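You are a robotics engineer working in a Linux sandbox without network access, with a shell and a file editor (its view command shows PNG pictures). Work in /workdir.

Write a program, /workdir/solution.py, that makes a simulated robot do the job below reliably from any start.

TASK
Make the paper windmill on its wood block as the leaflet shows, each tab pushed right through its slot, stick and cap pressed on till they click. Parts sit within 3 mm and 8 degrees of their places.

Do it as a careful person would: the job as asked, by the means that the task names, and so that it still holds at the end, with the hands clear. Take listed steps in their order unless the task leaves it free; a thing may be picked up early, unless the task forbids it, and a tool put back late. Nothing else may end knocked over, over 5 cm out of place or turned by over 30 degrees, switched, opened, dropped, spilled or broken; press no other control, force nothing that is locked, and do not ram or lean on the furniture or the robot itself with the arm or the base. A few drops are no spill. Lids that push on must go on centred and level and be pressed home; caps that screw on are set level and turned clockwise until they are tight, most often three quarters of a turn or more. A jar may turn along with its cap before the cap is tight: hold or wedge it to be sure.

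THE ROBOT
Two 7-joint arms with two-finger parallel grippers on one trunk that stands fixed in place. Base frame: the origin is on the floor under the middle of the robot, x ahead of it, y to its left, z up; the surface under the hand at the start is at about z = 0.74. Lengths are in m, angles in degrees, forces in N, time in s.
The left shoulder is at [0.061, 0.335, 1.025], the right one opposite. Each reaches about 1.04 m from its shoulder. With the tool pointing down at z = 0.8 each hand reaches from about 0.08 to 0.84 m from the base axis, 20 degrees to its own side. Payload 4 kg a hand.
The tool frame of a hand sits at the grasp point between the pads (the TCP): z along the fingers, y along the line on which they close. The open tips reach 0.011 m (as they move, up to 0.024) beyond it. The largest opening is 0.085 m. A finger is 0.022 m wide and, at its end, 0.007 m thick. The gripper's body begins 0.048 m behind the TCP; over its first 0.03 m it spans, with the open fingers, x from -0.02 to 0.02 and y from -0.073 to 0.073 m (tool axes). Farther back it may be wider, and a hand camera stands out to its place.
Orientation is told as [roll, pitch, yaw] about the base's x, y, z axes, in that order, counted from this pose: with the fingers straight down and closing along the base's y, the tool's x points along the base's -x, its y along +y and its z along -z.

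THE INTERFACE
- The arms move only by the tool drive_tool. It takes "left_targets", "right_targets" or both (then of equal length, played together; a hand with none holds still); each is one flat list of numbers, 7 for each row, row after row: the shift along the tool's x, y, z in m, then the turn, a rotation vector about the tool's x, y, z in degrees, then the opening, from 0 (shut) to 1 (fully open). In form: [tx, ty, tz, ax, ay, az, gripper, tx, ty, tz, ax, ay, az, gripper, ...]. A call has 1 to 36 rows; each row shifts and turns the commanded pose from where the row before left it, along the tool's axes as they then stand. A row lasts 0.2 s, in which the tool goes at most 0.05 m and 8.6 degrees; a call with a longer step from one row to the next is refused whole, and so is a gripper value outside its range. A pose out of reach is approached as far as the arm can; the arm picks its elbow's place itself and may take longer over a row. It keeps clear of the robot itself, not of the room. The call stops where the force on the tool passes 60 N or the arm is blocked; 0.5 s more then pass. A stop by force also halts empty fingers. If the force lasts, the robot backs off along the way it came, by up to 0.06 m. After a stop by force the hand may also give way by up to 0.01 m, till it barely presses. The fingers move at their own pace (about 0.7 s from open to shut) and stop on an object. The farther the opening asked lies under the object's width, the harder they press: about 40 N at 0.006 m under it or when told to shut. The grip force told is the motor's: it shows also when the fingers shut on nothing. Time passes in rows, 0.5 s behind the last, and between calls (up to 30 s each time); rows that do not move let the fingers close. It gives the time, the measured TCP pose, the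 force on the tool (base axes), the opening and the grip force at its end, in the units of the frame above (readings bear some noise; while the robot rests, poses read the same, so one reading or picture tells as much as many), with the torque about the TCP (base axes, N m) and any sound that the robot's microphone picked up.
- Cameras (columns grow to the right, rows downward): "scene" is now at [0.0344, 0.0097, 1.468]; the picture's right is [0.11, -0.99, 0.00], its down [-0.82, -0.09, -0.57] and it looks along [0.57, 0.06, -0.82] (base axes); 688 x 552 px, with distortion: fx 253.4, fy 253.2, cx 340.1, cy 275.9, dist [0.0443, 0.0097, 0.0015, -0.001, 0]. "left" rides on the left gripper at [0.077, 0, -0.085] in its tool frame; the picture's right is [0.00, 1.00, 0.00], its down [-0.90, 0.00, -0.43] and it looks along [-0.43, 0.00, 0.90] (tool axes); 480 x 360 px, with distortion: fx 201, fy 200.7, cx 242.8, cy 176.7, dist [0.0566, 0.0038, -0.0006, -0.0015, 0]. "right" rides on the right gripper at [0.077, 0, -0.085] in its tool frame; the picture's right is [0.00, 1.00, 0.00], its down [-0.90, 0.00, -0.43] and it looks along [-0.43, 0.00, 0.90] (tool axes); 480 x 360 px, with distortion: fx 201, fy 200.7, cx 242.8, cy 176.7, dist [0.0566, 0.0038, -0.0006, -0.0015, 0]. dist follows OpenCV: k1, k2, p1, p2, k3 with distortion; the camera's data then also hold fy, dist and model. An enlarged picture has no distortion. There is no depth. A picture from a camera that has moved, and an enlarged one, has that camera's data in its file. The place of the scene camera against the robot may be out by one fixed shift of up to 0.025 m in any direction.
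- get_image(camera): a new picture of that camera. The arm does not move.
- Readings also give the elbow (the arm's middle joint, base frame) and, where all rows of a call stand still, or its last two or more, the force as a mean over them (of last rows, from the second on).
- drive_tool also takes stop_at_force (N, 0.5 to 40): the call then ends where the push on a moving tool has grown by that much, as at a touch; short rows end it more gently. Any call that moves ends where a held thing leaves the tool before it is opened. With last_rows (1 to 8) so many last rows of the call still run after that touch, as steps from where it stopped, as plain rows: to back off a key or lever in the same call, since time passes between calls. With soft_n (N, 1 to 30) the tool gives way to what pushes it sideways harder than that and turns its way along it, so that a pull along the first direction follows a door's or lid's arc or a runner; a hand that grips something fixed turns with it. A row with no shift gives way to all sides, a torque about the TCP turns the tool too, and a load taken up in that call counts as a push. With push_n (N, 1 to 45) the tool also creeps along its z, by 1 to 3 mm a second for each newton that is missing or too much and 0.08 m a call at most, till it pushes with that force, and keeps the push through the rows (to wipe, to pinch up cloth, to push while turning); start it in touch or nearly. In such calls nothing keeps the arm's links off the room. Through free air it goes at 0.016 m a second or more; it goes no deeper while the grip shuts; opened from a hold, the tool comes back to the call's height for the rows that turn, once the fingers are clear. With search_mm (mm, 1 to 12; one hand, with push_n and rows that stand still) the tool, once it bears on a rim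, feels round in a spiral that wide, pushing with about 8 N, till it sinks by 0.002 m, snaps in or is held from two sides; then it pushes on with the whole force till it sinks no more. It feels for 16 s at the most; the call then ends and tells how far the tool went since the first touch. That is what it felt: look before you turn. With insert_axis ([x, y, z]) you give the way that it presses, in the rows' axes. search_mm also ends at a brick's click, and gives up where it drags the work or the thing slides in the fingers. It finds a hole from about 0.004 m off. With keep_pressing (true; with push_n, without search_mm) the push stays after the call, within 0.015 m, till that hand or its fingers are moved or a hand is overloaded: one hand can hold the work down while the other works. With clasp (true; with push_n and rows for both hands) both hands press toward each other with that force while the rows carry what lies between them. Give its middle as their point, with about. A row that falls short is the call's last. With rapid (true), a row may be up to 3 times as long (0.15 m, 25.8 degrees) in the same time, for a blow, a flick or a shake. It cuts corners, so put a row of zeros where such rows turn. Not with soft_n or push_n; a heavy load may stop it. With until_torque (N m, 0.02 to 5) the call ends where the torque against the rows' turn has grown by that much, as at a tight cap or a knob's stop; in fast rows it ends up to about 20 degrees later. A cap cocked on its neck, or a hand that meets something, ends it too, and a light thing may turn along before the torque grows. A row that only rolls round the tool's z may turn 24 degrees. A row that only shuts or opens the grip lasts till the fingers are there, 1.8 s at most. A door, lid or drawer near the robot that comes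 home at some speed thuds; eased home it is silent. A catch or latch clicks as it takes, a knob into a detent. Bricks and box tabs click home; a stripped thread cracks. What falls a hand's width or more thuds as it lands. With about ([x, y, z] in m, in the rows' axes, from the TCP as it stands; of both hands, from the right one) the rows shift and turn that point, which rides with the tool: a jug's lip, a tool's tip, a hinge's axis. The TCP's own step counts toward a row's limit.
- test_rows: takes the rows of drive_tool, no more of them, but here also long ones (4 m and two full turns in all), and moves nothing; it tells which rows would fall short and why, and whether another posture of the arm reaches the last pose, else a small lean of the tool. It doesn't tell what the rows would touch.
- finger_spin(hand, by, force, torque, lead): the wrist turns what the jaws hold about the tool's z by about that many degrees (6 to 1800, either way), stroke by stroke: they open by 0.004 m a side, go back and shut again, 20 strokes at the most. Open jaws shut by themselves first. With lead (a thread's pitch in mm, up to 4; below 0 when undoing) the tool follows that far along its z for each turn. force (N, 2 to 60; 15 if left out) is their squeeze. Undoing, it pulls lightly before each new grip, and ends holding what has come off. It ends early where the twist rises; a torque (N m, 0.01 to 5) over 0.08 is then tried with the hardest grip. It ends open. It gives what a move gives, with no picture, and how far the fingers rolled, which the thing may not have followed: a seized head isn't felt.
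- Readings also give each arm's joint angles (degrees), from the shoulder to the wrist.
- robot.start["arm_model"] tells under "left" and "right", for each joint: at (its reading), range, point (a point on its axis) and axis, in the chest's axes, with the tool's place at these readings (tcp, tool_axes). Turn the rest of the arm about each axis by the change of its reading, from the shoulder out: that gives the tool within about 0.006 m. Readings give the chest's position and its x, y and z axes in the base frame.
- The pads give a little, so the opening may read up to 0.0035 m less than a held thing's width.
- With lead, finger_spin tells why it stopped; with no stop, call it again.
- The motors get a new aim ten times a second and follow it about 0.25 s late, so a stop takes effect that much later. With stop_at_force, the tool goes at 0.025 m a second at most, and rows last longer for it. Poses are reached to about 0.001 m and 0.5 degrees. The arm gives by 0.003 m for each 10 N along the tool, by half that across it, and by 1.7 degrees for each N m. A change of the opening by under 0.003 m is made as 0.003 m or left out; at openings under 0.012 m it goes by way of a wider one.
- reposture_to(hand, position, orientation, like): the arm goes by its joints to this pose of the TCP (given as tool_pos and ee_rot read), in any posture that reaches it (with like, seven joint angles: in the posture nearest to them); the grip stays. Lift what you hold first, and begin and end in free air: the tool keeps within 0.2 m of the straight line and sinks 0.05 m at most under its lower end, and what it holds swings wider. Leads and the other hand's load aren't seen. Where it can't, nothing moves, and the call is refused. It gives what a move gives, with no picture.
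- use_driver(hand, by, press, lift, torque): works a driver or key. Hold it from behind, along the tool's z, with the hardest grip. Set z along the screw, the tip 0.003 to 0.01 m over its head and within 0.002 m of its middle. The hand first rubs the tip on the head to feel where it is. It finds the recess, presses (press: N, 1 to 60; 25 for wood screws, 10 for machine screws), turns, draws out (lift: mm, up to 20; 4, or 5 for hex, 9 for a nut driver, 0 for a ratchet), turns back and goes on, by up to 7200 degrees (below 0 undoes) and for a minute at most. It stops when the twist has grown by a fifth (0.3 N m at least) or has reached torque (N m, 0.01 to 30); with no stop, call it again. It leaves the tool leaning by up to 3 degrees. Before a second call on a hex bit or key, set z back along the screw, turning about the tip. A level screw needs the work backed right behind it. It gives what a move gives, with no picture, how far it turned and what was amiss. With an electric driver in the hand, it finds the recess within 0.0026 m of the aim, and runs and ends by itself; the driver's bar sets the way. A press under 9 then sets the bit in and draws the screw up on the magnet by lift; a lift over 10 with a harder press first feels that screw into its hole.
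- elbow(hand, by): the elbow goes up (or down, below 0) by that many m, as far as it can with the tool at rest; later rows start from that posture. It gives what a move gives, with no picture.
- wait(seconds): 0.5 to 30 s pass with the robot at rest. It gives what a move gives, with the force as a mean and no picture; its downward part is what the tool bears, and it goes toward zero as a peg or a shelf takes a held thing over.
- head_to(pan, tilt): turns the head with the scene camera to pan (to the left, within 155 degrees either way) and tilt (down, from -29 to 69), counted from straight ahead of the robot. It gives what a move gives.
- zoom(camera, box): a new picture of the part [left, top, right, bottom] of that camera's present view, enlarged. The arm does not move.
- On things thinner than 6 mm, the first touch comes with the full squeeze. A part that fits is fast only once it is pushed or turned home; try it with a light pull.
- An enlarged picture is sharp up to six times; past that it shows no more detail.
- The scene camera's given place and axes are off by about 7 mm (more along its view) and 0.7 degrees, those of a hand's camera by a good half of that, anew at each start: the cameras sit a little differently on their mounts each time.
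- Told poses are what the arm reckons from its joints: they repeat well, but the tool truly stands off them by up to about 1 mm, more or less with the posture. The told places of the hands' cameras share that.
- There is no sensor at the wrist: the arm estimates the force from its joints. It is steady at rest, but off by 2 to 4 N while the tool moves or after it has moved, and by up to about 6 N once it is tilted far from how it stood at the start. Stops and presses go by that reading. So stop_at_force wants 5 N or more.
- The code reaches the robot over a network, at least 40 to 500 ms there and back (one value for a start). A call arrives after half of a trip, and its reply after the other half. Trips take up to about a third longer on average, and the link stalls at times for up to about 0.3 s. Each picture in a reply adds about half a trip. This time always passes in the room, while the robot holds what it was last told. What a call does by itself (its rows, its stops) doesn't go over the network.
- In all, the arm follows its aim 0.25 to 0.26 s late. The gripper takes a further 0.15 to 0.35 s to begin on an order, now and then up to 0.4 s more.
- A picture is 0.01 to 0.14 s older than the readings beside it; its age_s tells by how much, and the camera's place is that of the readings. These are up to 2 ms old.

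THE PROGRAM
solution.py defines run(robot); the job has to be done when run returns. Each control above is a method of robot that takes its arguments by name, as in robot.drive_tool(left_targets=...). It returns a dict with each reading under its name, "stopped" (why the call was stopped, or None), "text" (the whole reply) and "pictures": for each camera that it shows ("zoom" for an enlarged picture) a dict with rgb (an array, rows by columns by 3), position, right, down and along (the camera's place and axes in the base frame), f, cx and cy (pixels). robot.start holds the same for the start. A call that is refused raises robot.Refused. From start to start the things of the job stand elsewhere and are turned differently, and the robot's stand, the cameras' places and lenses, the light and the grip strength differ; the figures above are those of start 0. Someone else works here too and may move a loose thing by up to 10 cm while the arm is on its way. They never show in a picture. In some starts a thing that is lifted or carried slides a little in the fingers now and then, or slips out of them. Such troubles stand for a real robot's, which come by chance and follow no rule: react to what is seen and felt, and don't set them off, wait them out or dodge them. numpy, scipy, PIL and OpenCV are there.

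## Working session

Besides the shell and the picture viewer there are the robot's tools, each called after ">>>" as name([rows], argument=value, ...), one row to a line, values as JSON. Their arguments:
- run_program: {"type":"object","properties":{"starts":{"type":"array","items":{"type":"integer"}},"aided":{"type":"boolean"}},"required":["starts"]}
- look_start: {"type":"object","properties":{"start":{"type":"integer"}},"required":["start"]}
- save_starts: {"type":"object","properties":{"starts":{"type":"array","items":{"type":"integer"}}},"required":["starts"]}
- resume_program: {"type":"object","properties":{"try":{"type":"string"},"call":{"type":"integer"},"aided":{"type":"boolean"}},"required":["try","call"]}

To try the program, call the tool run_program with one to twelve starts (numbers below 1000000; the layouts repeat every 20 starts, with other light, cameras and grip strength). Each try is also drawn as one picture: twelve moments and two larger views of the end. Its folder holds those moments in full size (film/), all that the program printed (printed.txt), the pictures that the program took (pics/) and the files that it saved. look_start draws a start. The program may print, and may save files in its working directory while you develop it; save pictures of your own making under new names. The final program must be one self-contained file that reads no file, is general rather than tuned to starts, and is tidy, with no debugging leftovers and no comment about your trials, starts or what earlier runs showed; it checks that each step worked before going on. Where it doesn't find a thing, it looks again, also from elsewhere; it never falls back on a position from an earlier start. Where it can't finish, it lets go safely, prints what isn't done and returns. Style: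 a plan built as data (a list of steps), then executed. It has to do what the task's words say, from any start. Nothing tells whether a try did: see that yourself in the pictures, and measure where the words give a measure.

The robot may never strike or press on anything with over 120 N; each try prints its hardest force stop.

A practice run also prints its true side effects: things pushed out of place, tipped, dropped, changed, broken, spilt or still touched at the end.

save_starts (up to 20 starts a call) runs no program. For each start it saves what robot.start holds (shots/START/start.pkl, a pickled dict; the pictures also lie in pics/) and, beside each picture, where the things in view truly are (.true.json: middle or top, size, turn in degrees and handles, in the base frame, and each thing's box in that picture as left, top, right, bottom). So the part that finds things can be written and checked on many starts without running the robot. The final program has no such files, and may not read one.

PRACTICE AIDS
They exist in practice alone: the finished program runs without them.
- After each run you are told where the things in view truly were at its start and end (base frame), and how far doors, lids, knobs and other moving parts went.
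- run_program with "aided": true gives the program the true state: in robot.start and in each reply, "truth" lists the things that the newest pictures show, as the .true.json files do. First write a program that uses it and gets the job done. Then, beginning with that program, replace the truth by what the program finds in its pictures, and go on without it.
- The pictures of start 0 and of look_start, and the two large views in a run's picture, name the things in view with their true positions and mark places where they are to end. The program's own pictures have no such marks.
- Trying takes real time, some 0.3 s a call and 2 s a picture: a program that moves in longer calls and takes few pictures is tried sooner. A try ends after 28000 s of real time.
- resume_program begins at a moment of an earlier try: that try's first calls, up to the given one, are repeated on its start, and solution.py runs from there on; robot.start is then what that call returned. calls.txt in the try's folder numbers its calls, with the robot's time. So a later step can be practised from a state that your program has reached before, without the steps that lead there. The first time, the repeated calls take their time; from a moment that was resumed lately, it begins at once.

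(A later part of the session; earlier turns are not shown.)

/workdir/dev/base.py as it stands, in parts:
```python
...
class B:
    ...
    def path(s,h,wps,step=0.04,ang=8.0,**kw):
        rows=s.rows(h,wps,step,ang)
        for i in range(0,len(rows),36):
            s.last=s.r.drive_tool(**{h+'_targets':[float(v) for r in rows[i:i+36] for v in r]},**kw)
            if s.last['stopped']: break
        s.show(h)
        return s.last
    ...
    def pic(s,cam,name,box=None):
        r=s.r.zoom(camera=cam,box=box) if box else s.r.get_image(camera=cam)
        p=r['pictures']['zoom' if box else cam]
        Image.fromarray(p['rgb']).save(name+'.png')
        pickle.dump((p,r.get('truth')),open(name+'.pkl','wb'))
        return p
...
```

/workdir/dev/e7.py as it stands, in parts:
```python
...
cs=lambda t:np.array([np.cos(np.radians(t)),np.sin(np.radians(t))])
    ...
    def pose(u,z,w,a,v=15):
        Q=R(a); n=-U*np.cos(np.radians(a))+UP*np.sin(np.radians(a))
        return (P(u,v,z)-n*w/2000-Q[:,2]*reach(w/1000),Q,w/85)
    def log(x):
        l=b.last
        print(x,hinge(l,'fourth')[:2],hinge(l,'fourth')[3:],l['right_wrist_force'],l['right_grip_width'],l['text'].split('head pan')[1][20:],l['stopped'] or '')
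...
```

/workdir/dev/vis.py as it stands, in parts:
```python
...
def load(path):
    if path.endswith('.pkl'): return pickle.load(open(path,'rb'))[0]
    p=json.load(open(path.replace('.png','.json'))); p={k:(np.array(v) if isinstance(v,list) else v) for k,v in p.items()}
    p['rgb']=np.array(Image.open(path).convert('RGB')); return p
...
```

View /tmp/m.png

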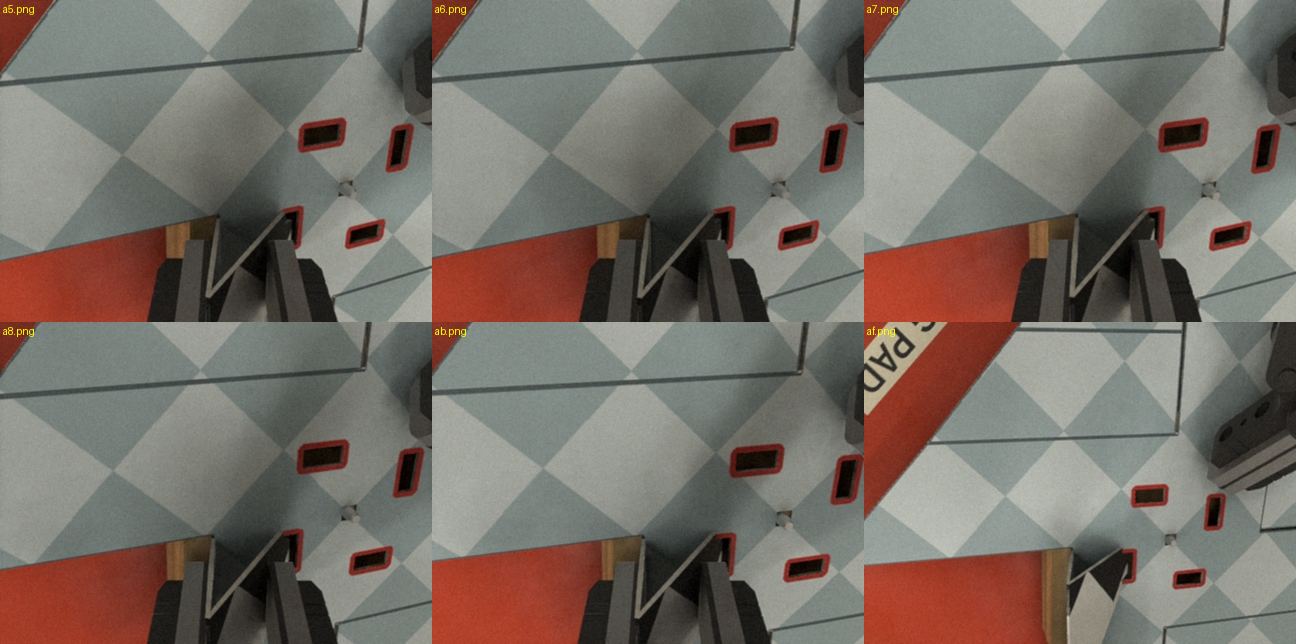

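```bash
cd /workdir; tail -5 runs/014_start13/calls.txt; python3 - <<'EOF'
s=open('dev/e7.py').read()
s=s[:s.index('    k=0')]+'''    b.g['right']=32/85
    def pb(u,z,w,a): return pose(*(np.array([u,z])-w*cs(-a)),w,a)
    b.path('right',[pb(70,50,32,5),pb(62,22,32,5)],step=0.01)
    for u in (55,53,52,51,50,49,48,47,46,45,55):
        b.path('right',[pb(u,22,32,5)]*3,step=0.005); log(u)
    b.pic('right','a0',[150,100,330,235])
    b.path('right',[pb(70,60,32,5),pose(42,60,32,5),pose(44,32,32,5)],step=0.01)
    for u in (47,50,52,54,56,58,44):
        b.path('right',[pose(u,32,32,5)]*3,step=0.005); log(u)
    b.pic('right','a1',[150,100,330,235])
'''
open('dev/e8.py','w').write(s)
EOF
cat dev/base.py dev/e8.py > solution.py
```

```text
37 73.0 s zoom
38 74.5 s drive_tool
39 74.9 s zoom
40 79.5 s drive_tool
41 79.9 s zoom
```

>>> resume_program(try="014_start13", call=40, aided=true)

```text
start 13: the program ran to its end; ended at 113 s after 22 calls; force stops 0; side effects: pw wheel is still touched; pw wheel tip d is still touched; picture: runs/015_start13/film.png
truly, at the start (base frame, m): hub bead middle [0.454, 0.387, 0.757], turned 140.0 degrees; hub bead middle [0.719, 0.405, 0.757], turned -89.0 degrees; windmill card middle [0.575, 0.115, 0.776], turned -45.0 degrees; pinned stick middle [0.577, 0.28, 0.781], turned 0.0 degrees; pin cap middle [0.686, 0.336, 0.76], turned -21.0 degrees; windmill card fourth tip middle [0.521, 0.029, 0.776], turned to -0.0 degrees (shut 149.0, open 0.0); windmill card third vane middle [0.503, 0.129, 0.776], turned to -0.0 degrees (shut 80.0, open 0.0); windmill card fourth vane middle [0.561, 0.043, 0.776], turned to -0.0 degrees (shut 80.0, open 0.0); windmill card third tip middle [0.489, 0.169, 0.776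], turned to -0.0 degrees (shut 149.0, open 0.0); paper windmill board middle [0.575, -0.005, 0.765], turned -90.0 degrees; windmill card second vane middle [0.589, 0.187, 0.776], turned to -0.0 degrees (shut 80.0, open 0.0); windmill card second tip middle [0.629, 0.201, 0.776], turned to -0.0 degrees (shut 149.0, open 0.0); windmill card first vane middle [0.647, 0.101, 0.776], turned to -0.0 degrees (shut 80.0, open 0.0); windmill card first tip middle [0.661, 0.061, 0.776], turned to -0.0 degrees (shut 149.0, open 0.0)
truly, at the end (base frame, m): hub bead middle [0.454, 0.387, 0.757], turned 140.0 degrees; windmill card middle [0.575, 0.114, 0.776], turned -44.0 degrees; pinned stick middle [0.577, 0.28, 0.781], turned 0.0 degrees; windmill card fourth tip middle [0.559, 0.065, 0.806], turned to 121.2 degrees (shut 149.0, open 0.0); windmill card second vane middle [0.588, 0.186, 0.776], turned to 0.4 degrees (shut 80.0, open 0.0); windmill card fourth vane middle [0.566, 0.047, 0.789], turned to 52.3 degrees (shut 80.0, open 0.0); windmill card third vane middle [0.503, 0.127, 0.776], turned to 0.0 degrees (shut 80.0, open 0.0); windmill card third tip middle [0.488, 0.167, 0.776], turned to -0.0 degrees (shut 149.0, open 0.0); windmill card second tip middle [0.628, 0.201, 0.776], turned to -0.0 degrees (shut 149.0, open 0.0); windmill card first vane middle [0.647, 0.101, 0.776], turned to 0.0 degrees (shut 80.0, open 0.0); paper windmill board middle [0.575, -0.005, 0.765], turned -90.0 degrees; windmill card first tip middle [0.662, 0.061, 0.776], turned to -0.0 degrees (shut 149.0, open 0.0); bamboo handle middle [0.575, -0.298, 0.791], turned -90.0 degrees; paper windmill leaflet middle [0.915, -0.087, 0.873], turned -77.0 degrees
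truly, parts that move: windmill card fourth tip turns from 149 (shut) to 0 (open) degrees: -0 at the start, -0 to 156.6 on the way, 121.2 at the end; windmill card third vane turns from 80 (shut) to 0 (open) degrees: -0 at the start, -0 to -0 on the way, 0 at the end; windmill card fourth vane turns from 80 (shut) to 0 (open) degrees: -0 at the start, -0 to 83.2 on the way, 52.3 at the end; windmill card third tip turns from 149 (shut) to 0 (open) degrees: -0 at the start, -0 to -0 on the way, -0 at the end; windmill card second vane turns from 80 (shut) to 0 (open) degrees: -0 at the start, -0 to 0.4 on the way, 0.4 at the end; windmill card second tip turns from 149 (shut) to 0 (open) degrees: -0 at the start, -0 to -0 on the way, -0 at the end; windmill card first vane turns from 80 (shut) to 0 (open) degrees: -0 at the start, -0 to -0 on the way, 0 at the end; windmill card first tip turns from 149 (shut) to 0 (open) degrees: -0 at the start, -0 to -0 on the way, -0 at the end
55 (74.8, 152.4) (-43.0, 0) [-0.4, -0.8, -0.3] 0.0318  
53 (74.8, 152.4) (-43.0, 0) [-0.2, -0.8, 0.9] 0.0318  
52 (74.8, 152.4) (-43.0, 0) [-0.8, -1.7, -0.6] 0.0318  
51 (74.9, 152.3) (-43.0, 0) [-1.9, -2.9, 0.7] 0.0326  
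50 (76.1, 152.1) (-43.0, 0) [-2.9, -4.4, 2.0] 0.0329  
49 (78.0, 151.5) (-43.0, 0) [-4.3, -5.2, 2.2] 0.0329  
48 (78.2, 151.4) (-43.0, 0) [-3.6, -7.5, 2.0] 0.0329  
47 (81.8, 148.6) (-43.0, 0) [-3.5, -5.4, 2.4] 0.0329  
46 (81.9, 148.5) (-43.0, 0) [-5.8, -7.0, 2.3] 0.0333  
45 (83.1, 147.5) (-43.0, 0) [-6.4, -9.4, 2.6] 0.0337  
55 (83.2, 147.4) (-43.0, 0) [-1.4, -1.1, -1.1] 0.0318  
47 (83.1, 147.3) (-44.0, 0) [-0.2, 1.0, 0.3] 0.0318  
50 (81.4, 147.4) (-44.0, 0) [2.2, 2.8, 0.2] 0.0326  
52 (79.0, 148.3) (-44.0, 0) [2.8, 2.3, 0.9] 0.0326  
54 (50.5, 120.6) (-44.0, 0) [-1.2, -0.3, -0.2] 0.0318  
56 (48.7, 115.5) (-44.0, 0) [1.5, -2.1, 0.5] 0.0318  
58 (44.6, 113.7) (-44.0, 0) [-0.3, -0.6, -0.6] 0.0318  
44 (52.3, 121.6) (-44.0, 0) [-0.2, -0.5, 0.1] 0.0318
```

```bash
cd /workdir
python3 - <<'EOF'
import json,glob
for s in range(20):
    T={}
    for f in glob.glob(f'shots/{s}/pics/*.true.json'):
        d=json.load(open(f)); d=d if isinstance(d,list) else d.get('things',d)
        for t in d:
            T[(t['name'],tuple(t.get('centre',[])))]=t
    c=[t for t in T.values() if t['name']=='windmill card'][0]['centre']
    print(s,c,[(t['name'][:5],[round((a-b)*1000) for a,b in zip(t['centre'][:2],c)],t['centre'][2],t['tilt']) for t in T.values() if t['name'] in('hub bead','pin cap')])
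import sys; sys.path.insert(0,'dev')
from vis import *
for n in ('p00','q0','cs0'):
    p=load(f'runs/004_start4/{n}.pkl'); print({k:(v.shape if k=='rgb' else v) for k,v in p.items()})
EOF
tail -42 runs/004_start4/solution.py
```

```text
0 [0.525, 0.165, 0.776] [('hub b', [-98, 140], 0.757, 0), ('hub b', [-29, 216], 0.757, 0), ('pin c', [166, 223], 0.76, 0)]
1 [0.475, 0.065, 0.776] [('hub b', [39, 309], 0.746, 0), ('hub b', [-20, 213], 0.757, 0), ('pin c', [130, 238], 0.76, 0)]
2 [0.475, 0.115, 0.776] [('hub b', [160, 271], 0.757, 0), ('hub b', [104, 145], 0.757, 0), ('pin c', [85, 224], 0.76, 0)]
3 [0.525, 0.115, 0.776] [('hub b', [116, 297], 0.757, 0), ('hub b', [7, 126], 0.757, 0), ('pin c', [119, 201], 0.76, 0)]
4 [0.425, 0.115, 0.776] [('hub b', [35, 265], 0.757, 0), ('hub b', [-23, 126], 0.757, 0), ('pin c', [66, 332], 0.749, 180)]
5 [0.575, 0.065, 0.776] [('hub b', [-32, 319], 0.748, 90), ('hub b', [65, 238], 0.757, 0), ('pin c', [135, 259], 0.76, 0)]
6 [0.525, 0.015, 0.776] [('hub b', [-25, 114], 0.757, 0), ('hub b', [21, 294], 0.757, 0), ('pin c', [99, 250], 0.76, 0)]
7 [0.425, 0.115, 0.776] [('hub b', [130, 95], 0.757, 0), ('hub b', [-127, 76], 0.757, 0), ('pin c', [96, 284], 0.76, 0)]
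8 [0.525, 0.115, 0.776] [('hub b', [-98, 286], 0.757, 0), ('hub b', [-117, 192], 0.757, 0), ('pin c', [152, 274], 0.76, 0)]
9 [0.475, 0.015, 0.776] [('hub b', [-87, 216], 0.757, 0), ('hub b', [133, 282], 0.757, 0), ('pin c', [140, 207], 0.76, 0)]
10 [0.425, 0.015, 0.776] [('hub b', [43, 242], 0.757, 0), ('hub b', [122, 270], 0.757, 0), ('pin c', [134, 218], 0.76, 0)]
11 [0.575, 0.165, 0.776] [('hub b', [-31, 243], 0.757, 0), ('hub b', [-141, 201], 0.757, 0), ('pin c', [94, 223], 0.76, 0)]
12 [0.425, 0.015, 0.776] [('hub b', [-117, 241], 0.757, 0), ('hub b', [-80, 219], 0.757, 0), ('pin c', [86, 292], 0.76, 0)]
13 [0.575, 0.115, 0.776] [('hub b', [-121, 272], 0.757, 0), ('hub b', [144, 290], 0.757, 0), ('pin c', [111, 221], 0.76, 0)]
14 [0.425, 0.065, 0.776] [('hub b', [23, 130], 0.757, 0), ('hub b', [-42, 269], 0.757, 0), ('pin c', [159, 285], 0.76, 0)]
15 [0.425, 0.015, 0.776] [('hub b', [79, 233], 0.757, 0), ('hub b', [-104, 137], 0.757, 0), ('pin c', [102, 284], 0.76, 0)]
16 [0.525, -0.035, 0.776] [('hub b', [107, 159], 0.757, 0), ('hub b', [-135, 212], 0.757, 0), ('pin c', [134, 225], 0.76, 0)]
17 [0.525, 0.115, 0.776] [('hub b', [-81, 204], 0.757, 0), ('hub b', [-136, 142], 0.757, 0), ('pin c', [107, 214], 0.76, 0)]
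18 [0.475, 0.015, 0.776] [('hub b', [-53, 206], 0.757, 0), ('hub b', [10, 297], 0.757, 0), ('pin c', [120, 200], 0.76, 0)]
19 [0.475, 0.065, 0.776] [('hub b', [139, 112], 0.757, 0), ('hub b', [138, 289], 0.757, 0), ('pin c', [123, 227], 0.76, 0)]
{'position': array([ 0.466 , -0.0458,  0.9858]), 'right': array([ 0.0013,  1.    , -0.0013]), 'down': array([3.339e-01, 7.000e-04, 9.426e-01]), 'along': array([ 0.9426, -0.0017, -0.3339]), 'f': 1210.9, 'cx': -378.4, 'cy': -19.7, 'age_s': 0.078, 'rgb': (358, 480, 3)}
{'position': array([ 0.4875, -0.0468,  1.0264]), 'right': array([ 0.0024,  1.    , -0.0031]), 'down': array([0.3331, 0.0022, 0.9429]), 'along': array([ 0.9429, -0.0032, -0.3331]), 'f': 201.0, 'cx': 242.8, 'cy': 176.7, 'fy': 200.7, 'dist': array([ 0.0566,  0.0038, -0.0006, -0.0015,  0.    ]), 'model': 'radial', 'age_s': 0.08, 'rgb': (360, 480, 3)}
{'position': array([0.1873, 0.1156, 0.9139]), 'right': array([-3.8e-03,  1.0e+00,  9.0e-04]), 'down': array([0.5095, 0.0012, 0.8605]), 'along': array([ 0.8605,  0.0037, -0.5095]), 'f': 201.0, 'cx': 242.8, 'cy': 176.7, 'fy': 200.7, 'dist': array([ 0.0566,  0.0038, -0.0006, -0.0015,  0.    ]), 'model': 'radial', 'age_s': 0.078, 'rgb': (360, 480, 3)}
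        rows=s.rows(h,wps,step,ang)
        for i in range(0,len(rows),36):
            s.last=s.r.drive_tool(**{h+'_targets':[float(v) for r in rows[i:i+36] for v in r]},**kw)
            if s.last['stopped']: break
        s.show(h)
        return s.last
    def show(s,h):
        l=s.last
        print(h,'t',l['t'],l[h+'_tool_pos'],l[h+'_ee_rot'],'F',l[h+'_wrist_force'],'w',l[h+'_grip_width'],l[h+'_finger_force'],'J',l[h+'_joint angles'],l['stopped'],[x for x in l['text'].split('\n') if 'sound' in x.lower() or 'hear' in x.lower()])
    def pic(s,cam,name,box=None):
        r=s.r.zoom(camera=cam,box=box) if box else s.r.get_image(camera=cam)
        p=r['pictures']['zoom' if box else cam]
        Image.fromarray(p['rgb']).save(name+'.png')
        pickle.dump((p,r.get('truth')),open(name+'.pkl','wb'))
        return p
def run(robot):
    b=B(robot)
    b.go('right',[0.58,-0.047,0.98],rpy(0,-45,0))
    # panels in hand picture
    X=[88,172,228,310,385]
    k=0
    for (x0,y0,x1,y1) in [(310,180,385,240),(235,180,315,240),(165,180,245,240),(100,180,180,240),(315,122,395,190),(235,122,320,190),(165,122,245,190),(90,122,175,190),(315,50,410,125),(195,50,320,130),(85,50,205,130)]:
        b.pic('right','p%02d'%k,[x0,y0,x1,y1]); k+=1
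    b.go('right',[0.60,-0.047,1.02],rpy(0,-45,0))
    b.pic('right','q0')
    b.pic('right','q1',[100,120,190,190])
    # side views of handle
    b.go('right',[0.40,-0.2,0.90],rpy(0,-30,0))
    b.go('right',[0.37,-0.2,0.815],rpy(0,-50,0))
    b.pic('right','hs0')
    b.pic('right','hs1',[120,120,360,300])
    b.go('right',[0.425,-0.21,0.85],rpy(0,0,0))
    b.pic('right','ht0')
    b.pic('right','ht1',[160,130,320,250])
    b.go('right',[0.40,-0.4,1.0],rpy(0,0,0))
    b.go('left',[0.30,0.115,0.90],rpy(0,-30,0))
    b.go('left',[0.28,0.115,0.80],rpy(0,-60,0))
    b.pic('left','cs0')
    b.pic('left','cs1',[120,150,360,330])
    b.go('left',[0.30,0.30,0.81],rpy(0,-55,0))
    b.pic('left','ss0')
    b.pic('left','ss1',[120,150,360,330])
```

```bash
mkdir -p /workdir/src; cd /workdir; cat > src/a_head.py <<'EOF'
"""Build the paper windmill on its wood block, in the order of the leaflet.

Lengths are in millimetres, angles in degrees and forces in newtons, in the robot's base frame unless said otherwise.
"""
from collections import namedtuple
from itertools import product

import cv2
import numpy as np
from scipy import ndimage
from scipy.optimize import least_squares
from scipy.spatial.transform import Rotation

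EOF
cat > src/b_core.py <<'EOF'

# ---------------------------------------------------------------- geometry

UP = np.array([0.0, 0.0, 1.0])
DOWNWARD = np.diag([-1.0, 1.0, -1.0])

# A hand's pose: the point midway between the fingertips, the tool's axes as columns, and the opening.
Pose = namedtuple("Pose", "tip rot gap")


class Failed(Exception):
    """A step did not work."""


def vec(*values):
    return np.array(values, float)


def unit(v):
    return v / np.linalg.norm(v)


def polar(angle):
    return vec(np.cos(np.radians(angle)), np.sin(np.radians(angle)))


def heading(azimuth):
    return np.append(polar(azimuth), 0.0)


def azimuth_of(v):
    return np.degrees(np.arctan2(v[1], v[0]))


def wrap(angle, period=360.0):
    return (angle + period / 2) % period - period / 2


def turned(rotvec):
    return Rotation.from_rotvec(rotvec, degrees=True).as_matrix()


def rotvec_of(matrix):
    return Rotation.from_matrix(matrix).as_rotvec(degrees=True)


def flat(v):
    return vec(v[0], v[1], 0.0)


def at_height(v, z):
    return vec(v[0], v[1], z)


def attitude(azimuth, lean, camera=180.0):
    """Tool axes of a hand whose wrist leans towards `azimuth`; its camera is `camera` degrees round from there."""
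    return turned(heading(azimuth + 90) * lean) @ turned(UP * (azimuth + camera + 180)) @ DOWNWARD


def swing_and_twist(rot):
    """Split tool axes into the lean from the vertical and a roll within the range of the wrist."""
    axis = np.cross(UP, -rot[:, 2])
    size = np.linalg.norm(axis)
    swing = axis / max(size, 1e-9) * np.degrees(np.arctan2(size, -rot[2, 2]))
    twist = azimuth_of((turned(-swing) @ rot @ DOWNWARD)[:, 0])
    return swing, wrap(twist + 145) - 145


def finger_reach(gap):
    """How far the fingertips stand beyond the TCP."""
    return np.sqrt(57.15 ** 2 - (gap / 2 - 5.2) ** 2) - 32.6


def tcp_of(pose):
    return pose.tip - pose.rot[:, 2] * finger_reach(pose.gap)


def shifted(pose, by):
    return pose._replace(tip=pose.tip + by)


# ---------------------------------------------------------------- the robot

class View:
    """A picture with the place of its camera; `mount` corrects that place by a shift and a turn in tool axes."""

    def __init__(self, picture, tool=np.eye(3), mount=np.zeros(6)):
        self.picture, self.tool = picture, tool
        self.rgb = picture["rgb"]
        self.origin = 1000 * np.asarray(picture["position"]) + tool @ mount[:3]
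        self.axes = turned(tool @ mount[3:]) @ np.column_stack([picture[k] for k in ("right", "down", "along")])
        self.matrix = np.array([[picture["f"], 0, picture["cx"]],
                                [0, picture.get("fy", picture["f"]), picture["cy"]], [0, 0, 1.0]])
        self.lens = np.asarray(picture.get("dist", np.zeros(5)), float)

    def remounted(self, mount):
        return View(self.picture, self.tool, mount)

    def project(self, points):
        local = (np.asarray(points) - self.origin) @ self.axes
        x, y = (local[..., i] / np.maximum(local[..., 2], 1e-3) for i in (0, 1))
        k1, k2, p1, p2, k3 = self.lens
        r2 = x * x + y * y
        radial = 1 + r2 * (k1 + r2 * (k2 + r2 * k3))
        bent = np.stack([x * radial + 2 * p1 * x * y + p2 * (r2 + 2 * x * x),
                         y * radial + 2 * p2 * x * y + p1 * (r2 + 2 * y * y)], -1)
        return bent * np.diag(self.matrix)[:2] + self.matrix[:2, 2]

    def ray(self, pixel):
        x, y = cv2.undistortPoints(np.array([[pixel]], float), self.matrix, self.lens)[0, 0]
        return unit(self.axes @ vec(x, y, 1))

    def towards(self, point, z):
        """Where the line of sight through `point` meets the level z."""
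        sight = point - self.origin
        return self.origin + sight * (z - self.origin[2]) / sight[2]

    def plan(self, centre, half, grain, axes=np.eye(3)):
        return Plan(self, centre, half, grain, axes)


class Plan:
    """A picture redrawn to scale on a plane: columns run along axes[:, 0], rows along axes[:, 1]."""

    def __init__(self, view, centre, half, grain, axes):
        self.centre, self.grain, self.axes = centre, grain, axes
        self.middle = np.round(np.broadcast_to(half, 2) / grain).astype(int)
        self.x, self.y = np.meshgrid(*(np.arange(-n, n + 1) * grain for n in self.middle))
        pixels = view.project(centre + self.x[..., None] * axes[:, 0] + self.y[..., None] * axes[:, 1])
        pixels = np.clip(pixels, -10, 1e4).astype(np.float32)
        self.rgb = cv2.remap(view.rgb.astype(np.float32), pixels, None, cv2.INTER_LINEAR)
        self.seen = ((pixels >= 0) & (pixels <= np.array(view.rgb.shape[1::-1]) - 1)).all(-1)

    def point(self, column, row):
        return self.centre + self.axes[:, :2] @ ((vec(column, row) - self.middle) * self.grain)


class Link:
    """The robot's controls, with its latest readings and the clicks it has heard."""

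    def __init__(self, robot):
        self.robot, self.readings, self.clicks = robot, dict(robot.start), 0

    def call(self, control, **arguments):
        try:
            reply = getattr(self.robot, control)(**arguments)
        except self.robot.Refused as refusal:
            raise Failed(f"{control} was refused: {refusal}") from None
        self.readings.update(reply)
        self.clicks += sum(line.count("click") for line in reply["text"].splitlines() if line.startswith("heard"))
        return reply


class Hand:
    """One arm with its gripper and camera."""

    def __init__(self, link, side):
        self.link, self.side = link, side
        self.mount = np.zeros(6)
        self.gap = 85.0
        self.shoulder = vec(61, 335 if side == "left" else -335, 0) + 1000 * np.array(link.readings["chest position"])

    def reading(self, name):
        return np.array(self.link.readings[f"{self.side}_{name}"], float)

    @property
    def tcp(self):
        return 1000 * self.reading("tool_pos")

    @property
    def rot(self):
        return Rotation.from_euler("xyz", self.reading("ee_rot"), degrees=True).as_matrix() @ DOWNWARD

    @property
    def width(self):
        return 1000 * float(self.reading("grip_width"))

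    @property
    def pose(self):
        return Pose(self.tcp + self.rot[:, 2] * finger_reach(self.gap), self.rot, self.gap)

    def rows(self, poses, step=45.0, turn=8.0):
        """Rows for drive_tool that lead through the poses, at most `step` mm and `turn` degrees each."""
        rows, tcp, rot = [], self.tcp, self.rot
        for before, after in zip([self.pose, *poses], poses):
            (swing0, twist0), (swing1, twist1) = swing_and_twist(before.rot), swing_and_twist(after.rot)
            count = max(1, int(np.ceil(np.linalg.norm(after.tip - before.tip) / step)))
            while True:
                leg, p, r = [], tcp, rot
                for s in np.arange(1, count + 1) / count:
                    r1 = turned(swing0 + s * (swing1 - swing0)) @ turned(UP * (twist0 + s * (twist1 - twist0))) @ DOWNWARD
                    p1 = tcp_of(Pose(before.tip + s * (after.tip - before.tip), r1, before.gap + s * (after.gap - before.gap)))
                    gap = before.gap + s * (after.gap - before.gap)
                    leg.append([*(r.T @ (p1 - p) / 1000), *rotvec_of(r.T @ r1), gap / 85])
                    p, r = p1, r1
                leg = np.array(leg)
                excess = max(np.linalg.norm(leg[:, :3], axis=1).max() / 0.049, np.linalg.norm(leg[:, 3:6], axis=1).max() / turn)
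                if excess <= 1 and abs(twist1 - twist0) / count < 90:
                    break
                count = max(count + 1, int(count * excess))
            rows.extend(leg.tolist())
            tcp, rot = p, r
        return rows

    def drive(self, rows, **options):
        """Play the rows; returns why they were stopped, or None."""
        for i in range(0, len(rows), 36):
            reply = self.link.call("drive_tool", **{f"{self.side}_targets": np.ravel(rows[i:i + 36]).tolist()}, **options)
            self.gap = 85 * rows[min(i + 36, len(rows)) - 1][6]
            if reply["stopped"]:
                return reply["stopped"]
        return None

    def move(self, *poses, step=45.0, turn=8.0, **options):
        return self.drive(self.rows([*poses, poses[-1]][:len(poses)], step, turn), **options)

    def snap(self):
        return View(self.link.call("get_image", camera=self.side)["pictures"][self.side], self.rot, self.mount)

    def look(self, centre, radius):
        """An enlarged picture of the ball of that radius round `centre`."""
        eye, axes = self.eye(self.pose)
        lens = self.link.robot.start["pictures"][self.side]
        local = (centre - eye) @ axes
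        middle = local[:2] / local[2] * lens["f"] + vec(lens["cx"], lens["cy"])
        half = np.clip(lens["f"] * radius * np.linalg.norm(local) / local[2] ** 2, 30, 180) * vec(4 / 3, 1)
        middle = np.clip(middle, half, vec(480, 360) - half)
        box = np.round(np.r_[middle - half, middle + half]).astype(int).tolist()
        return View(self.link.call("zoom", camera=self.side, box=box)["pictures"]["zoom"], self.rot, self.mount)

    def eye(self, pose):
        """The place and axes of the camera with the hand in that pose."""
        axes = np.column_stack([(0, 1, 0), (-0.903, 0, -0.43), (-0.43, 0, 0.903)])
        return tcp_of(pose) + pose.rot @ (vec(77, 0, -85) + self.mount[:3]), pose.rot @ axes

    def viewpoint(self, eye, rot, gap=85.0):
        """The pose with these tool axes that puts the camera at `eye`."""
        pose = Pose(np.zeros(3), rot, gap)
        return shifted(pose, eye - self.eye(pose)[0])
EOF
cat > dev/dbg.py <<'EOF'

# ---- development hooks (not part of the final program)
import pickle, os, time
from PIL import Image
_count=[0]; TAG=['']
_call=Link.call
def _logged(self, control, **a):
    r=_call(self, control, **a); _count[0]+=1
    for k,p in (r.get('pictures') or {}).items():
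        side=a.get('camera','scene')
        tool=Rotation.from_euler("xyz", r[side+'_ee_rot'], degrees=True).as_matrix() @ DOWNWARD if side!='scene' else np.eye(3)
        os.makedirs('v',exist_ok=True)
        pickle.dump(dict(pic=p,tool=tool,side=side,read={k:v for k,v in r.items() if k!='pictures'}),open('v/%03d_%s.pkl'%(_count[0],TAG[0]),'wb'))
    if r.get('stopped'): print('   call',_count[0],'stopped:',r['stopped'])
    return r
Link.call=_logged
def truth(link,name,all=False):
    o=[t for t in link.readings.get('truth',[]) if t['name']==name]
    return o if all else (o[0] if o else None)
def state(h):
    r=h.link.readings
    print('  ',h.side,'t',r['t'],'tip',h.pose.tip.round(1),'w',round(h.width,1),'F',h.reading('wrist_force'),'J',h.reading('joint angles').round().astype(int))
EOF
cat > dev/e9.py <<'EOF'
def run(robot):
    L=Link(robot); l=Hand(L,'left'); r=Hand(L,'right')
    T={}
    for t in robot.start['truth']: T.setdefault(t['name'],[]).append(np.array(t.get('centre',[0,0,0]))*1000)
    C=T['windmill card'][0]
    r.move(Pose(vec(400,-450,1050),attitude(-90,0,0),85)); state(r)
    TAG[0]='scene'; L.call('zoom',camera='scene',box=[190,190,490,380])
    def view(at,rot,dist,ahead=0):
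        p=l.viewpoint(at,rot); ax=l.eye(p)[1]
        d=unit(ax[:,2]-ahead*ax[:,1])
        q=shifted(p,-d*dist); l.move(q,q); print(np.round(l.pose.tip-q.tip,2),rotvec_of(l.rot@q.rot.T).round(2)); state(l)
    TAG[0]='cal'
    for rot in (attitude(110,35,0),attitude(0,0,60),attitude(180,37),attitude(90,37)):
        view(C,rot,230,0.15); l.look(C,95)
    TAG[0]='survey'
    view(C+vec(0,200,-25),attitude(180,20),400,0.15); l.snap()
    TAG[0]='stick'
    S=C+vec(2,165,-10)
    view(S+vec(10,0,0),attitude(180,37),200,0.1); l.look(S,80); l.look(S+vec(40,0,0),35)
    view(S+vec(10,0,0),attitude(90,37),200,0.1); l.look(S,80); l.look(S+vec(-60,0,15),30)
    TAG[0]='part'
    for P in T.get('hub bead',[])+T.get('pin cap',[]):
        q=l.viewpoint(P+UP*190,attitude(180 if P[0]>480 else 90,37)); l.move(q,q); state(l); l.look(P,25)
    TAG[0]='pegs'
    G=at_height(C+vec(0,-340,0),791)
    for off in ((0,0),(0,45),(-40,20)):
        q=l.viewpoint(G+vec(*off,170),attitude(90,37)); l.move(q,q); print(np.round(l.pose.tip-q.tip,2)); state(l); l.look(G,45)
    l.snap()
EOF
cat src/a_head.py src/b_core.py dev/dbg.py dev/e9.py > solution.py; python3 -c "
exec(open('solution.py').read())
print(attitude(180,37).round(2), swing_and_twist(attitude(180,37)), swing_and_twist(attitude(90,37)), swing_and_twist(attitude(110,35,0)),swing_and_twist(attitude(-70,35,90)))"
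```

```text
[[ 0.8 -0.   0.6]
 [-0.  -1.  -0. ]
 [ 0.6 -0.  -0.8]] (array([-6.79678974e-15, -3.70000000e+01,  0.00000000e+00]), np.float64(-180.0)) (array([-3.70000000e+01,  4.53119316e-15,  0.00000000e+00]), np.float64(-270.0)) (array([-32.88924173, -11.97070502,   0.        ]), np.float64(-70.0)) (array([32.88924173, 11.97070502, -0.        ]), np.float64(-160.0))
```

>>> run_program(starts=[4,5,16], aided=true)

```text
start 4: the program crashed; ended at 11 s after 4 calls; force stops 0; side effects: none; picture: runs/016_start4/film.png
truly, at the start (base frame, m): hub bead middle [0.46, 0.38, 0.757], turned -51.0 degrees; hub bead middle [0.402, 0.241, 0.757], turned 129.0 degrees; windmill card middle [0.425, 0.115, 0.776], turned -45.0 degrees; pinned stick middle [0.427, 0.28, 0.781], turned 0.0 degrees; pin cap middle [0.491, 0.447, 0.749], turned -54.0 degrees; windmill card fourth tip middle [0.371, 0.029, 0.776], turned to -0.0 degrees (shut 149.0, open 0.0); windmill card fourth vane middle [0.411, 0.043, 0.776], turned to -0.0 degrees (shut 80.0, open 0.0); paper windmill board middle [0.425, -0.005, 0.765], turned -90.0 degrees; windmill card third vane middle [0.353, 0.129, 0.776], turned to -0.0 degrees (shut 80.0, open 0.0); windmill card first tip middle [0.511, 0.061, 0.776], turned to -0.0 degrees (shut 149.0, open 0.0); windmill card first vane middle [0.497, 0.101, 0.776], turned to -0.0 degrees (shut 80.0, open 0.0); windmill card third tip middle [0.339, 0.169, 0.776], turned to -0.0 degrees (shut 149.0, open 0.0); windmill card second vane middle [0.439, 0.187, 0.776], turned to -0.0 degrees (shut 80.0, open 0.0); windmill card second tip middle [0.479, 0.201, 0.776], turned to -0.0 degrees (shut 149.0, open 0.0); bamboo handle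 middle [0.425, -0.298, 0.791], turned -90.0 degrees; paper windmill leaflet middle [0.748, -0.047, 0.873], turned -88.0 degrees
truly, at the end (base frame, m): hub bead middle [0.46, 0.38, 0.757], turned -51.0 degrees; hub bead middle [0.402, 0.241, 0.757], turned 129.0 degrees; windmill card middle [0.425, 0.115, 0.776], turned -45.0 degrees; pinned stick middle [0.427, 0.28, 0.781], turned 0.0 degrees; pin cap middle [0.491, 0.447, 0.749], turned -54.0 degrees; windmill card second vane middle [0.439, 0.187, 0.776], turned to -0.0 degrees (shut 80.0, open 0.0); windmill card third tip middle [0.339, 0.169, 0.776], turned to -0.0 degrees (shut 149.0, open 0.0); windmill card third vane middle [0.353, 0.129, 0.776], turned to -0.0 degrees (shut 80.0, open 0.0); windmill card second tip middle [0.479, 0.201, 0.776], turned to -0.0 degrees (shut 149.0, open 0.0); windmill card first vane middle [0.497, 0.101, 0.776], turned to -0.0 degrees (shut 80.0, open 0.0); windmill card fourth vane middle [0.411, 0.043, 0.776], turned to -0.0 degrees (shut 80.0, open 0.0); windmill card fourth tip middle [0.371, 0.029, 0.776], turned to -0.0 degrees (shut 149.0, open 0.0); windmill card first tip middle [0.511, 0.061, 0.776], turned to -0.0 degrees (shut 149.0, open 0.0); paper windmill board middle [0.425, -0.005, 0.765], turned -90.0 degrees; bamboo handle middle [0.425, -0.298, 0.791], turned -90.0 degrees; paper windmill leaflet middle [0.748, -0.047, 0.873], turned -88.0 degrees
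truly, parts that move: windmill card fourth tip turns from 149 (shut) to 0 (open) degrees: -0 at the start, -0 to -0 on the way, -0 at the end; windmill card fourth vane turns from 80 (shut) to 0 (open) degrees: -0 at the start, -0 to -0 on the way, -0 at the end; windmill card third vane turns from 80 (shut) to 0 (open) degrees: -0 at the start, -0 to -0 on the way, -0 at the end; windmill card first tip turns from 149 (shut) to 0 (open) degrees: -0 at the start, -0 to -0 on the way, -0 at the end; windmill card first vane turns from 80 (shut) to 0 (open) degrees: -0 at the start, -0 to -0 on the way, -0 at the end; windmill card third tip turns from 149 (shut) to 0 (open) degrees: -0 at the start, -0 to -0 on the way, -0 at the end; windmill card second vane turns from 80 (shut) to 0 (open) degrees: -0 at the start, -0 to -0 on the way, -0 at the end; windmill card second tip turns from 149 (shut) to 0 (open) degrees: -0 at the start, -0 to -0 on the way, -0 at the end
   right t 7.3 tip [ 400.2 -450.  1051. ] w 85.1 F [-1.2  1.3 -1.4] J [ 24   9  51  97  -7  77 -62]
[ 0.15 -0.1   0.36] [-0.15  0.12 -0.11]
   left t 10.4 tip [403.6 174.2 883.9] w 85.1 F [-1.2 -0.8 -1.3] J [  7  19  14 134 -69  42 -46]
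Traceback (most recent call last):
  File "solution.py", line 288, in run
    view(C,rot,230,0.15); l.look(C,95)
                          ~~~~~~^^^^^^
  File "solution.py", line 242, in look
    return View(self.link.call("zoom", camera=self.side, box=box)["pictures"]["zoom"], self.rot, self.mount)
                ~~~~~~~~~~~~~~^^^^^^^^^^^^^^^^^^^^^^^^^^^^^^^^^^^
  File "solution.py", line 263, in _logged
    tool=Rotation.from_euler("xyz", r[side+'_ee_rot'], degrees=True).as_matrix() @ DOWNWARD if side!='scene' else np.eye(3)
                                    ~^^^^^^^^^^^^^^^^
KeyError: 'left_ee_rot'

start 5: the program crashed; ended at 10 s after 4 calls; force stops 0; side effects: none; picture: runs/016_start5/film.png
truly, at the start (base frame, m): hub bead middle [0.543, 0.384, 0.748], turned -178.0 degrees; hub bead middle [0.64, 0.303, 0.757], turned 37.0 degrees; windmill card middle [0.575, 0.065, 0.776], turned -45.0 degrees; pinned stick middle [0.577, 0.23, 0.781], turned 0.0 degrees; pin cap middle [0.71, 0.324, 0.76], turned 125.0 degrees; windmill card fourth tip middle [0.521, -0.021, 0.776], turned to -0.0 degrees (shut 149.0, open 0.0); windmill card third vane middle [0.503, 0.079, 0.776], turned to -0.0 degrees (shut 80.0, open 0.0); windmill card third tip middle [0.489, 0.119, 0.776], turned to -0.0 degrees (shut 149.0, open 0.0); windmill card fourth vane middle [0.561, -0.007, 0.776], turned to -0.0 degrees (shut 80.0, open 0.0); windmill card second vane middle [0.589, 0.137, 0.776], turned to -0.0 degrees (shut 80.0, open 0.0); paper windmill board middle [0.575, -0.055, 0.765], turned -90.0 degrees; windmill card second tip middle [0.629, 0.152, 0.776], turned to -0.0 degrees (shut 149.0, open 0.0); windmill card first vane middle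 [0.647, 0.051, 0.776], turned to -0.0 degrees (shut 80.0, open 0.0)
truly, at the end (base frame, m): hub bead middle [0.543, 0.384, 0.748], turned -178.0 degrees; hub bead middle [0.64, 0.303, 0.757], turned 37.0 degrees; windmill card middle [0.575, 0.065, 0.776], turned -45.0 degrees; pinned stick middle [0.577, 0.23, 0.781], turned 0.0 degrees; pin cap middle [0.71, 0.324, 0.76], turned 125.0 degrees; windmill card second vane middle [0.589, 0.137, 0.776], turned to -0.0 degrees (shut 80.0, open 0.0); windmill card third tip middle [0.489, 0.119, 0.776], turned to -0.0 degrees (shut 149.0, open 0.0); windmill card third vane middle [0.503, 0.079, 0.776], turned to -0.0 degrees (shut 80.0, open 0.0); windmill card second tip middle [0.629, 0.152, 0.776], turned to -0.0 degrees (shut 149.0, open 0.0); windmill card first vane middle [0.647, 0.051, 0.776], turned to -0.0 degrees (shut 80.0, open 0.0); windmill card fourth vane middle [0.561, -0.007, 0.776], turned to -0.0 degrees (shut 80.0, open 0.0); windmill card fourth tip middle [0.521, -0.021, 0.776], turned to -0.0 degrees (shut 149.0, open 0.0); windmill card first tip middle [0.661, 0.011, 0.776], turned to -0.0 degrees (shut 149.0, open 0.0); paper windmill board middle [0.575, -0.055, 0.765], turned -90.0 degrees; bamboo handle middle [0.575, -0.348, 0.791], turned -90.0 degrees; paper windmill leaflet middle [0.898, -0.128, 0.873], turned -95.0 degrees
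truly, parts that move: windmill card fourth tip turns from 149 (shut) to 0 (open) degrees: -0 at the start, -0 to -0 on the way, -0 at the end; windmill card third vane turns from 80 (shut) to 0 (open) degrees: -0 at the start, -0 to -0 on the way, -0 at the end; windmill card third tip turns from 149 (shut) to 0 (open) degrees: -0 at the start, -0 to -0 on the way, -0 at the end; windmill card fourth vane turns from 80 (shut) to 0 (open) degrees: -0 at the start, -0 to -0 on the way, -0 at the end; windmill card second vane turns from 80 (shut) to 0 (open) degrees: -0 at the start, -0 to -0 on the way, -0 at the end; windmill card second tip turns from 149 (shut) to 0 (open) degrees: -0 at the start, -0 to -0 on the way, -0 at the end; windmill card first vane turns from 80 (shut) to 0 (open) degrees: -0 at the start, -0 to -0 on the way, -0 at the end; windmill card first tip turns from 149 (shut) to 0 (open) degrees: -0 at the start, -0 to -0 on the way, -0 at the end
   right t 7.4 tip [ 400.4 -450.3 1048.7] w 85.2 F [ 0.2 -1.  -0.3] J [ 21   9  48  97  -7  77 -62]
[-0.62 -0.44 -0.17] [0.19 0.07 0.1 ]
   left t 10.3 tip [552.8 123.9 883.4] w 85.2 F [-1.9  0.3  2.3] J [ 16  32  17 107 -64  47 -65]
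Traceback (most recent call last):
  File "solution.py", line 288, in run
    view(C,rot,230,0.15); l.look(C,95)
                          ~~~~~~^^^^^^
  File "solution.py", line 242, in look
    return View(self.link.call("zoom", camera=self.side, box=box)["pictures"]["zoom"], self.rot, self.mount)
                ~~~~~~~~~~~~~~^^^^^^^^^^^^^^^^^^^^^^^^^^^^^^^^^^^
  File "solution.py", line 263, in _logged
    tool=Rotation.from_euler("xyz", r[side+'_ee_rot'], degrees=True).as_matrix() @ DOWNWARD if side!='scene' else np.eye(3)
                                    ~^^^^^^^^^^^^^^^^
KeyError: 'left_ee_rot'

start 16: the program crashed; ended at 12 s after 4 calls; force stops 0; side effects: none; picture: runs/016_start16/film.png
truly, at the start (base frame, m): hub bead middle [0.632, 0.124, 0.757], turned -21.0 degrees; hub bead middle [0.39, 0.177, 0.757], turned 87.0 degrees; windmill card middle [0.525, -0.035, 0.776], turned -45.0 degrees; pinned stick middle [0.527, 0.13, 0.781], turned 0.0 degrees; pin cap middle [0.659, 0.19, 0.76], turned 156.0 degrees; windmill card fourth tip middle [0.471, -0.121, 0.776], turned to -0.0 degrees (shut 149.0, open 0.0); windmill card fourth vane middle [0.511, -0.107, 0.776], turned to -0.0 degrees (shut 80.0, open 0.0); windmill card third vane middle [0.453, -0.021, 0.776], turned to -0.0 degrees (shut 80.0, open 0.0); paper windmill board middle [0.525, -0.155, 0.765], turned -90.0 degrees; windmill card third tip middle [0.439, 0.019, 0.776], turned to -0.0 degrees (shut 149.0, open 0.0); windmill card first tip middle [0.611, -0.089, 0.776], turned to -0.0 degrees (shut 149.0, open 0.0); windmill card first vane middle [0.597, -0.049, 0.776], turned to -0.0 degrees (shut 80.0, open 0.0); windmill card second vane middle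 [0.539, 0.037, 0.776], turned to -0.0 degrees (shut 80.0, open 0.0); windmill card second tip middle [0.579, 0.051, 0.776], turned to -0.0 degrees (shut 149.0, open 0.0); bamboo handle middle [0.525, -0.448, 0.791], turned -90.0 degrees
truly, at the end (base frame, m): hub bead middle [0.632, 0.124, 0.757], turned -21.0 degrees; hub bead middle [0.39, 0.177, 0.757], turned 87.0 degrees; windmill card middle [0.525, -0.035, 0.776], turned -45.0 degrees; pinned stick middle [0.527, 0.13, 0.781], turned 0.0 degrees; pin cap middle [0.659, 0.19, 0.76], turned 156.0 degrees; windmill card third tip middle [0.439, 0.019, 0.776], turned to -0.0 degrees (shut 149.0, open 0.0); windmill card second vane middle [0.539, 0.037, 0.776], turned to -0.0 degrees (shut 80.0, open 0.0); windmill card third vane middle [0.453, -0.021, 0.776], turned to -0.0 degrees (shut 80.0, open 0.0); windmill card second tip middle [0.579, 0.051, 0.776], turned to -0.0 degrees (shut 149.0, open 0.0); windmill card first vane middle [0.597, -0.049, 0.776], turned to -0.0 degrees (shut 80.0, open 0.0); windmill card fourth vane middle [0.511, -0.107, 0.776], turned to -0.0 degrees (shut 80.0, open 0.0); windmill card fourth tip middle [0.471, -0.121, 0.776], turned to -0.0 degrees (shut 149.0, open 0.0); windmill card first tip middle [0.611, -0.089, 0.776], turned to -0.0 degrees (shut 149.0, open 0.0); bamboo handle middle [0.525, -0.448, 0.791], turned -90.0 degrees; paper windmill board middle [0.525, -0.155, 0.765], turned -90.0 degrees
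truly, parts that move: windmill card fourth tip turns from 149 (shut) to 0 (open) degrees: -0 at the start, -0 to -0 on the way, -0 at the end; windmill card fourth vane turns from 80 (shut) to 0 (open) degrees: -0 at the start, -0 to -0 on the way, -0 at the end; windmill card third vane turns from 80 (shut) to 0 (open) degrees: -0 at the start, -0 to -0 on the way, -0 at the end; windmill card third tip turns from 149 (shut) to 0 (open) degrees: -0 at the start, -0 to -0 on the way, -0 at the end; windmill card first tip turns from 149 (shut) to 0 (open) degrees: -0 at the start, -0 to -0 on the way, -0 at the end; windmill card first vane turns from 80 (shut) to 0 (open) degrees: -0 at the start, -0 to -0 on the way, -0 at the end; windmill card second vane turns from 80 (shut) to 0 (open) degrees: -0 at the start, -0 to -0 on the way, -0 at the end; windmill card second tip turns from 149 (shut) to 0 (open) degrees: -0 at the start, -0 to -0 on the way, -0 at the end
   right t 7.4 tip [ 399.9 -449.9 1049.1] w 85.2 F [ 0.1 -0.3  0.6] J [-15   7   6  96  -1  77 -70]
   call 3 stopped: stopped in row 8 (left hand): the arm was blocked (upper arm on something outside); the commanded pose is now the measured one
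[-35.52  43.49  86.44] [ 7.98 13.05 19.47]
   left t 11.2 tip [467.9  67.8 970. ] w 85.2 F [ 1.9  0.2 -0.2] J [-24  34 -71 103  29  46 174]
Traceback (most recent call last):
  File "solution.py", line 288, in run
    view(C,rot,230,0.15); l.look(C,95)
                          ~~~~~~^^^^^^
  File "solution.py", line 242, in look
    return View(self.link.call("zoom", camera=self.side, box=box)["pictures"]["zoom"], self.rot, self.mount)
                ~~~~~~~~~~~~~~^^^^^^^^^^^^^^^^^^^^^^^^^^^^^^^^^^^
  File "solution.py", line 263, in _logged
    tool=Rotation.from_euler("xyz", r[side+'_ee_rot'], degrees=True).as_matrix() @ DOWNWARD if side!='scene' else np.eye(3)
                                    ~^^^^^^^^^^^^^^^^
KeyError: 'left_ee_rot'
```

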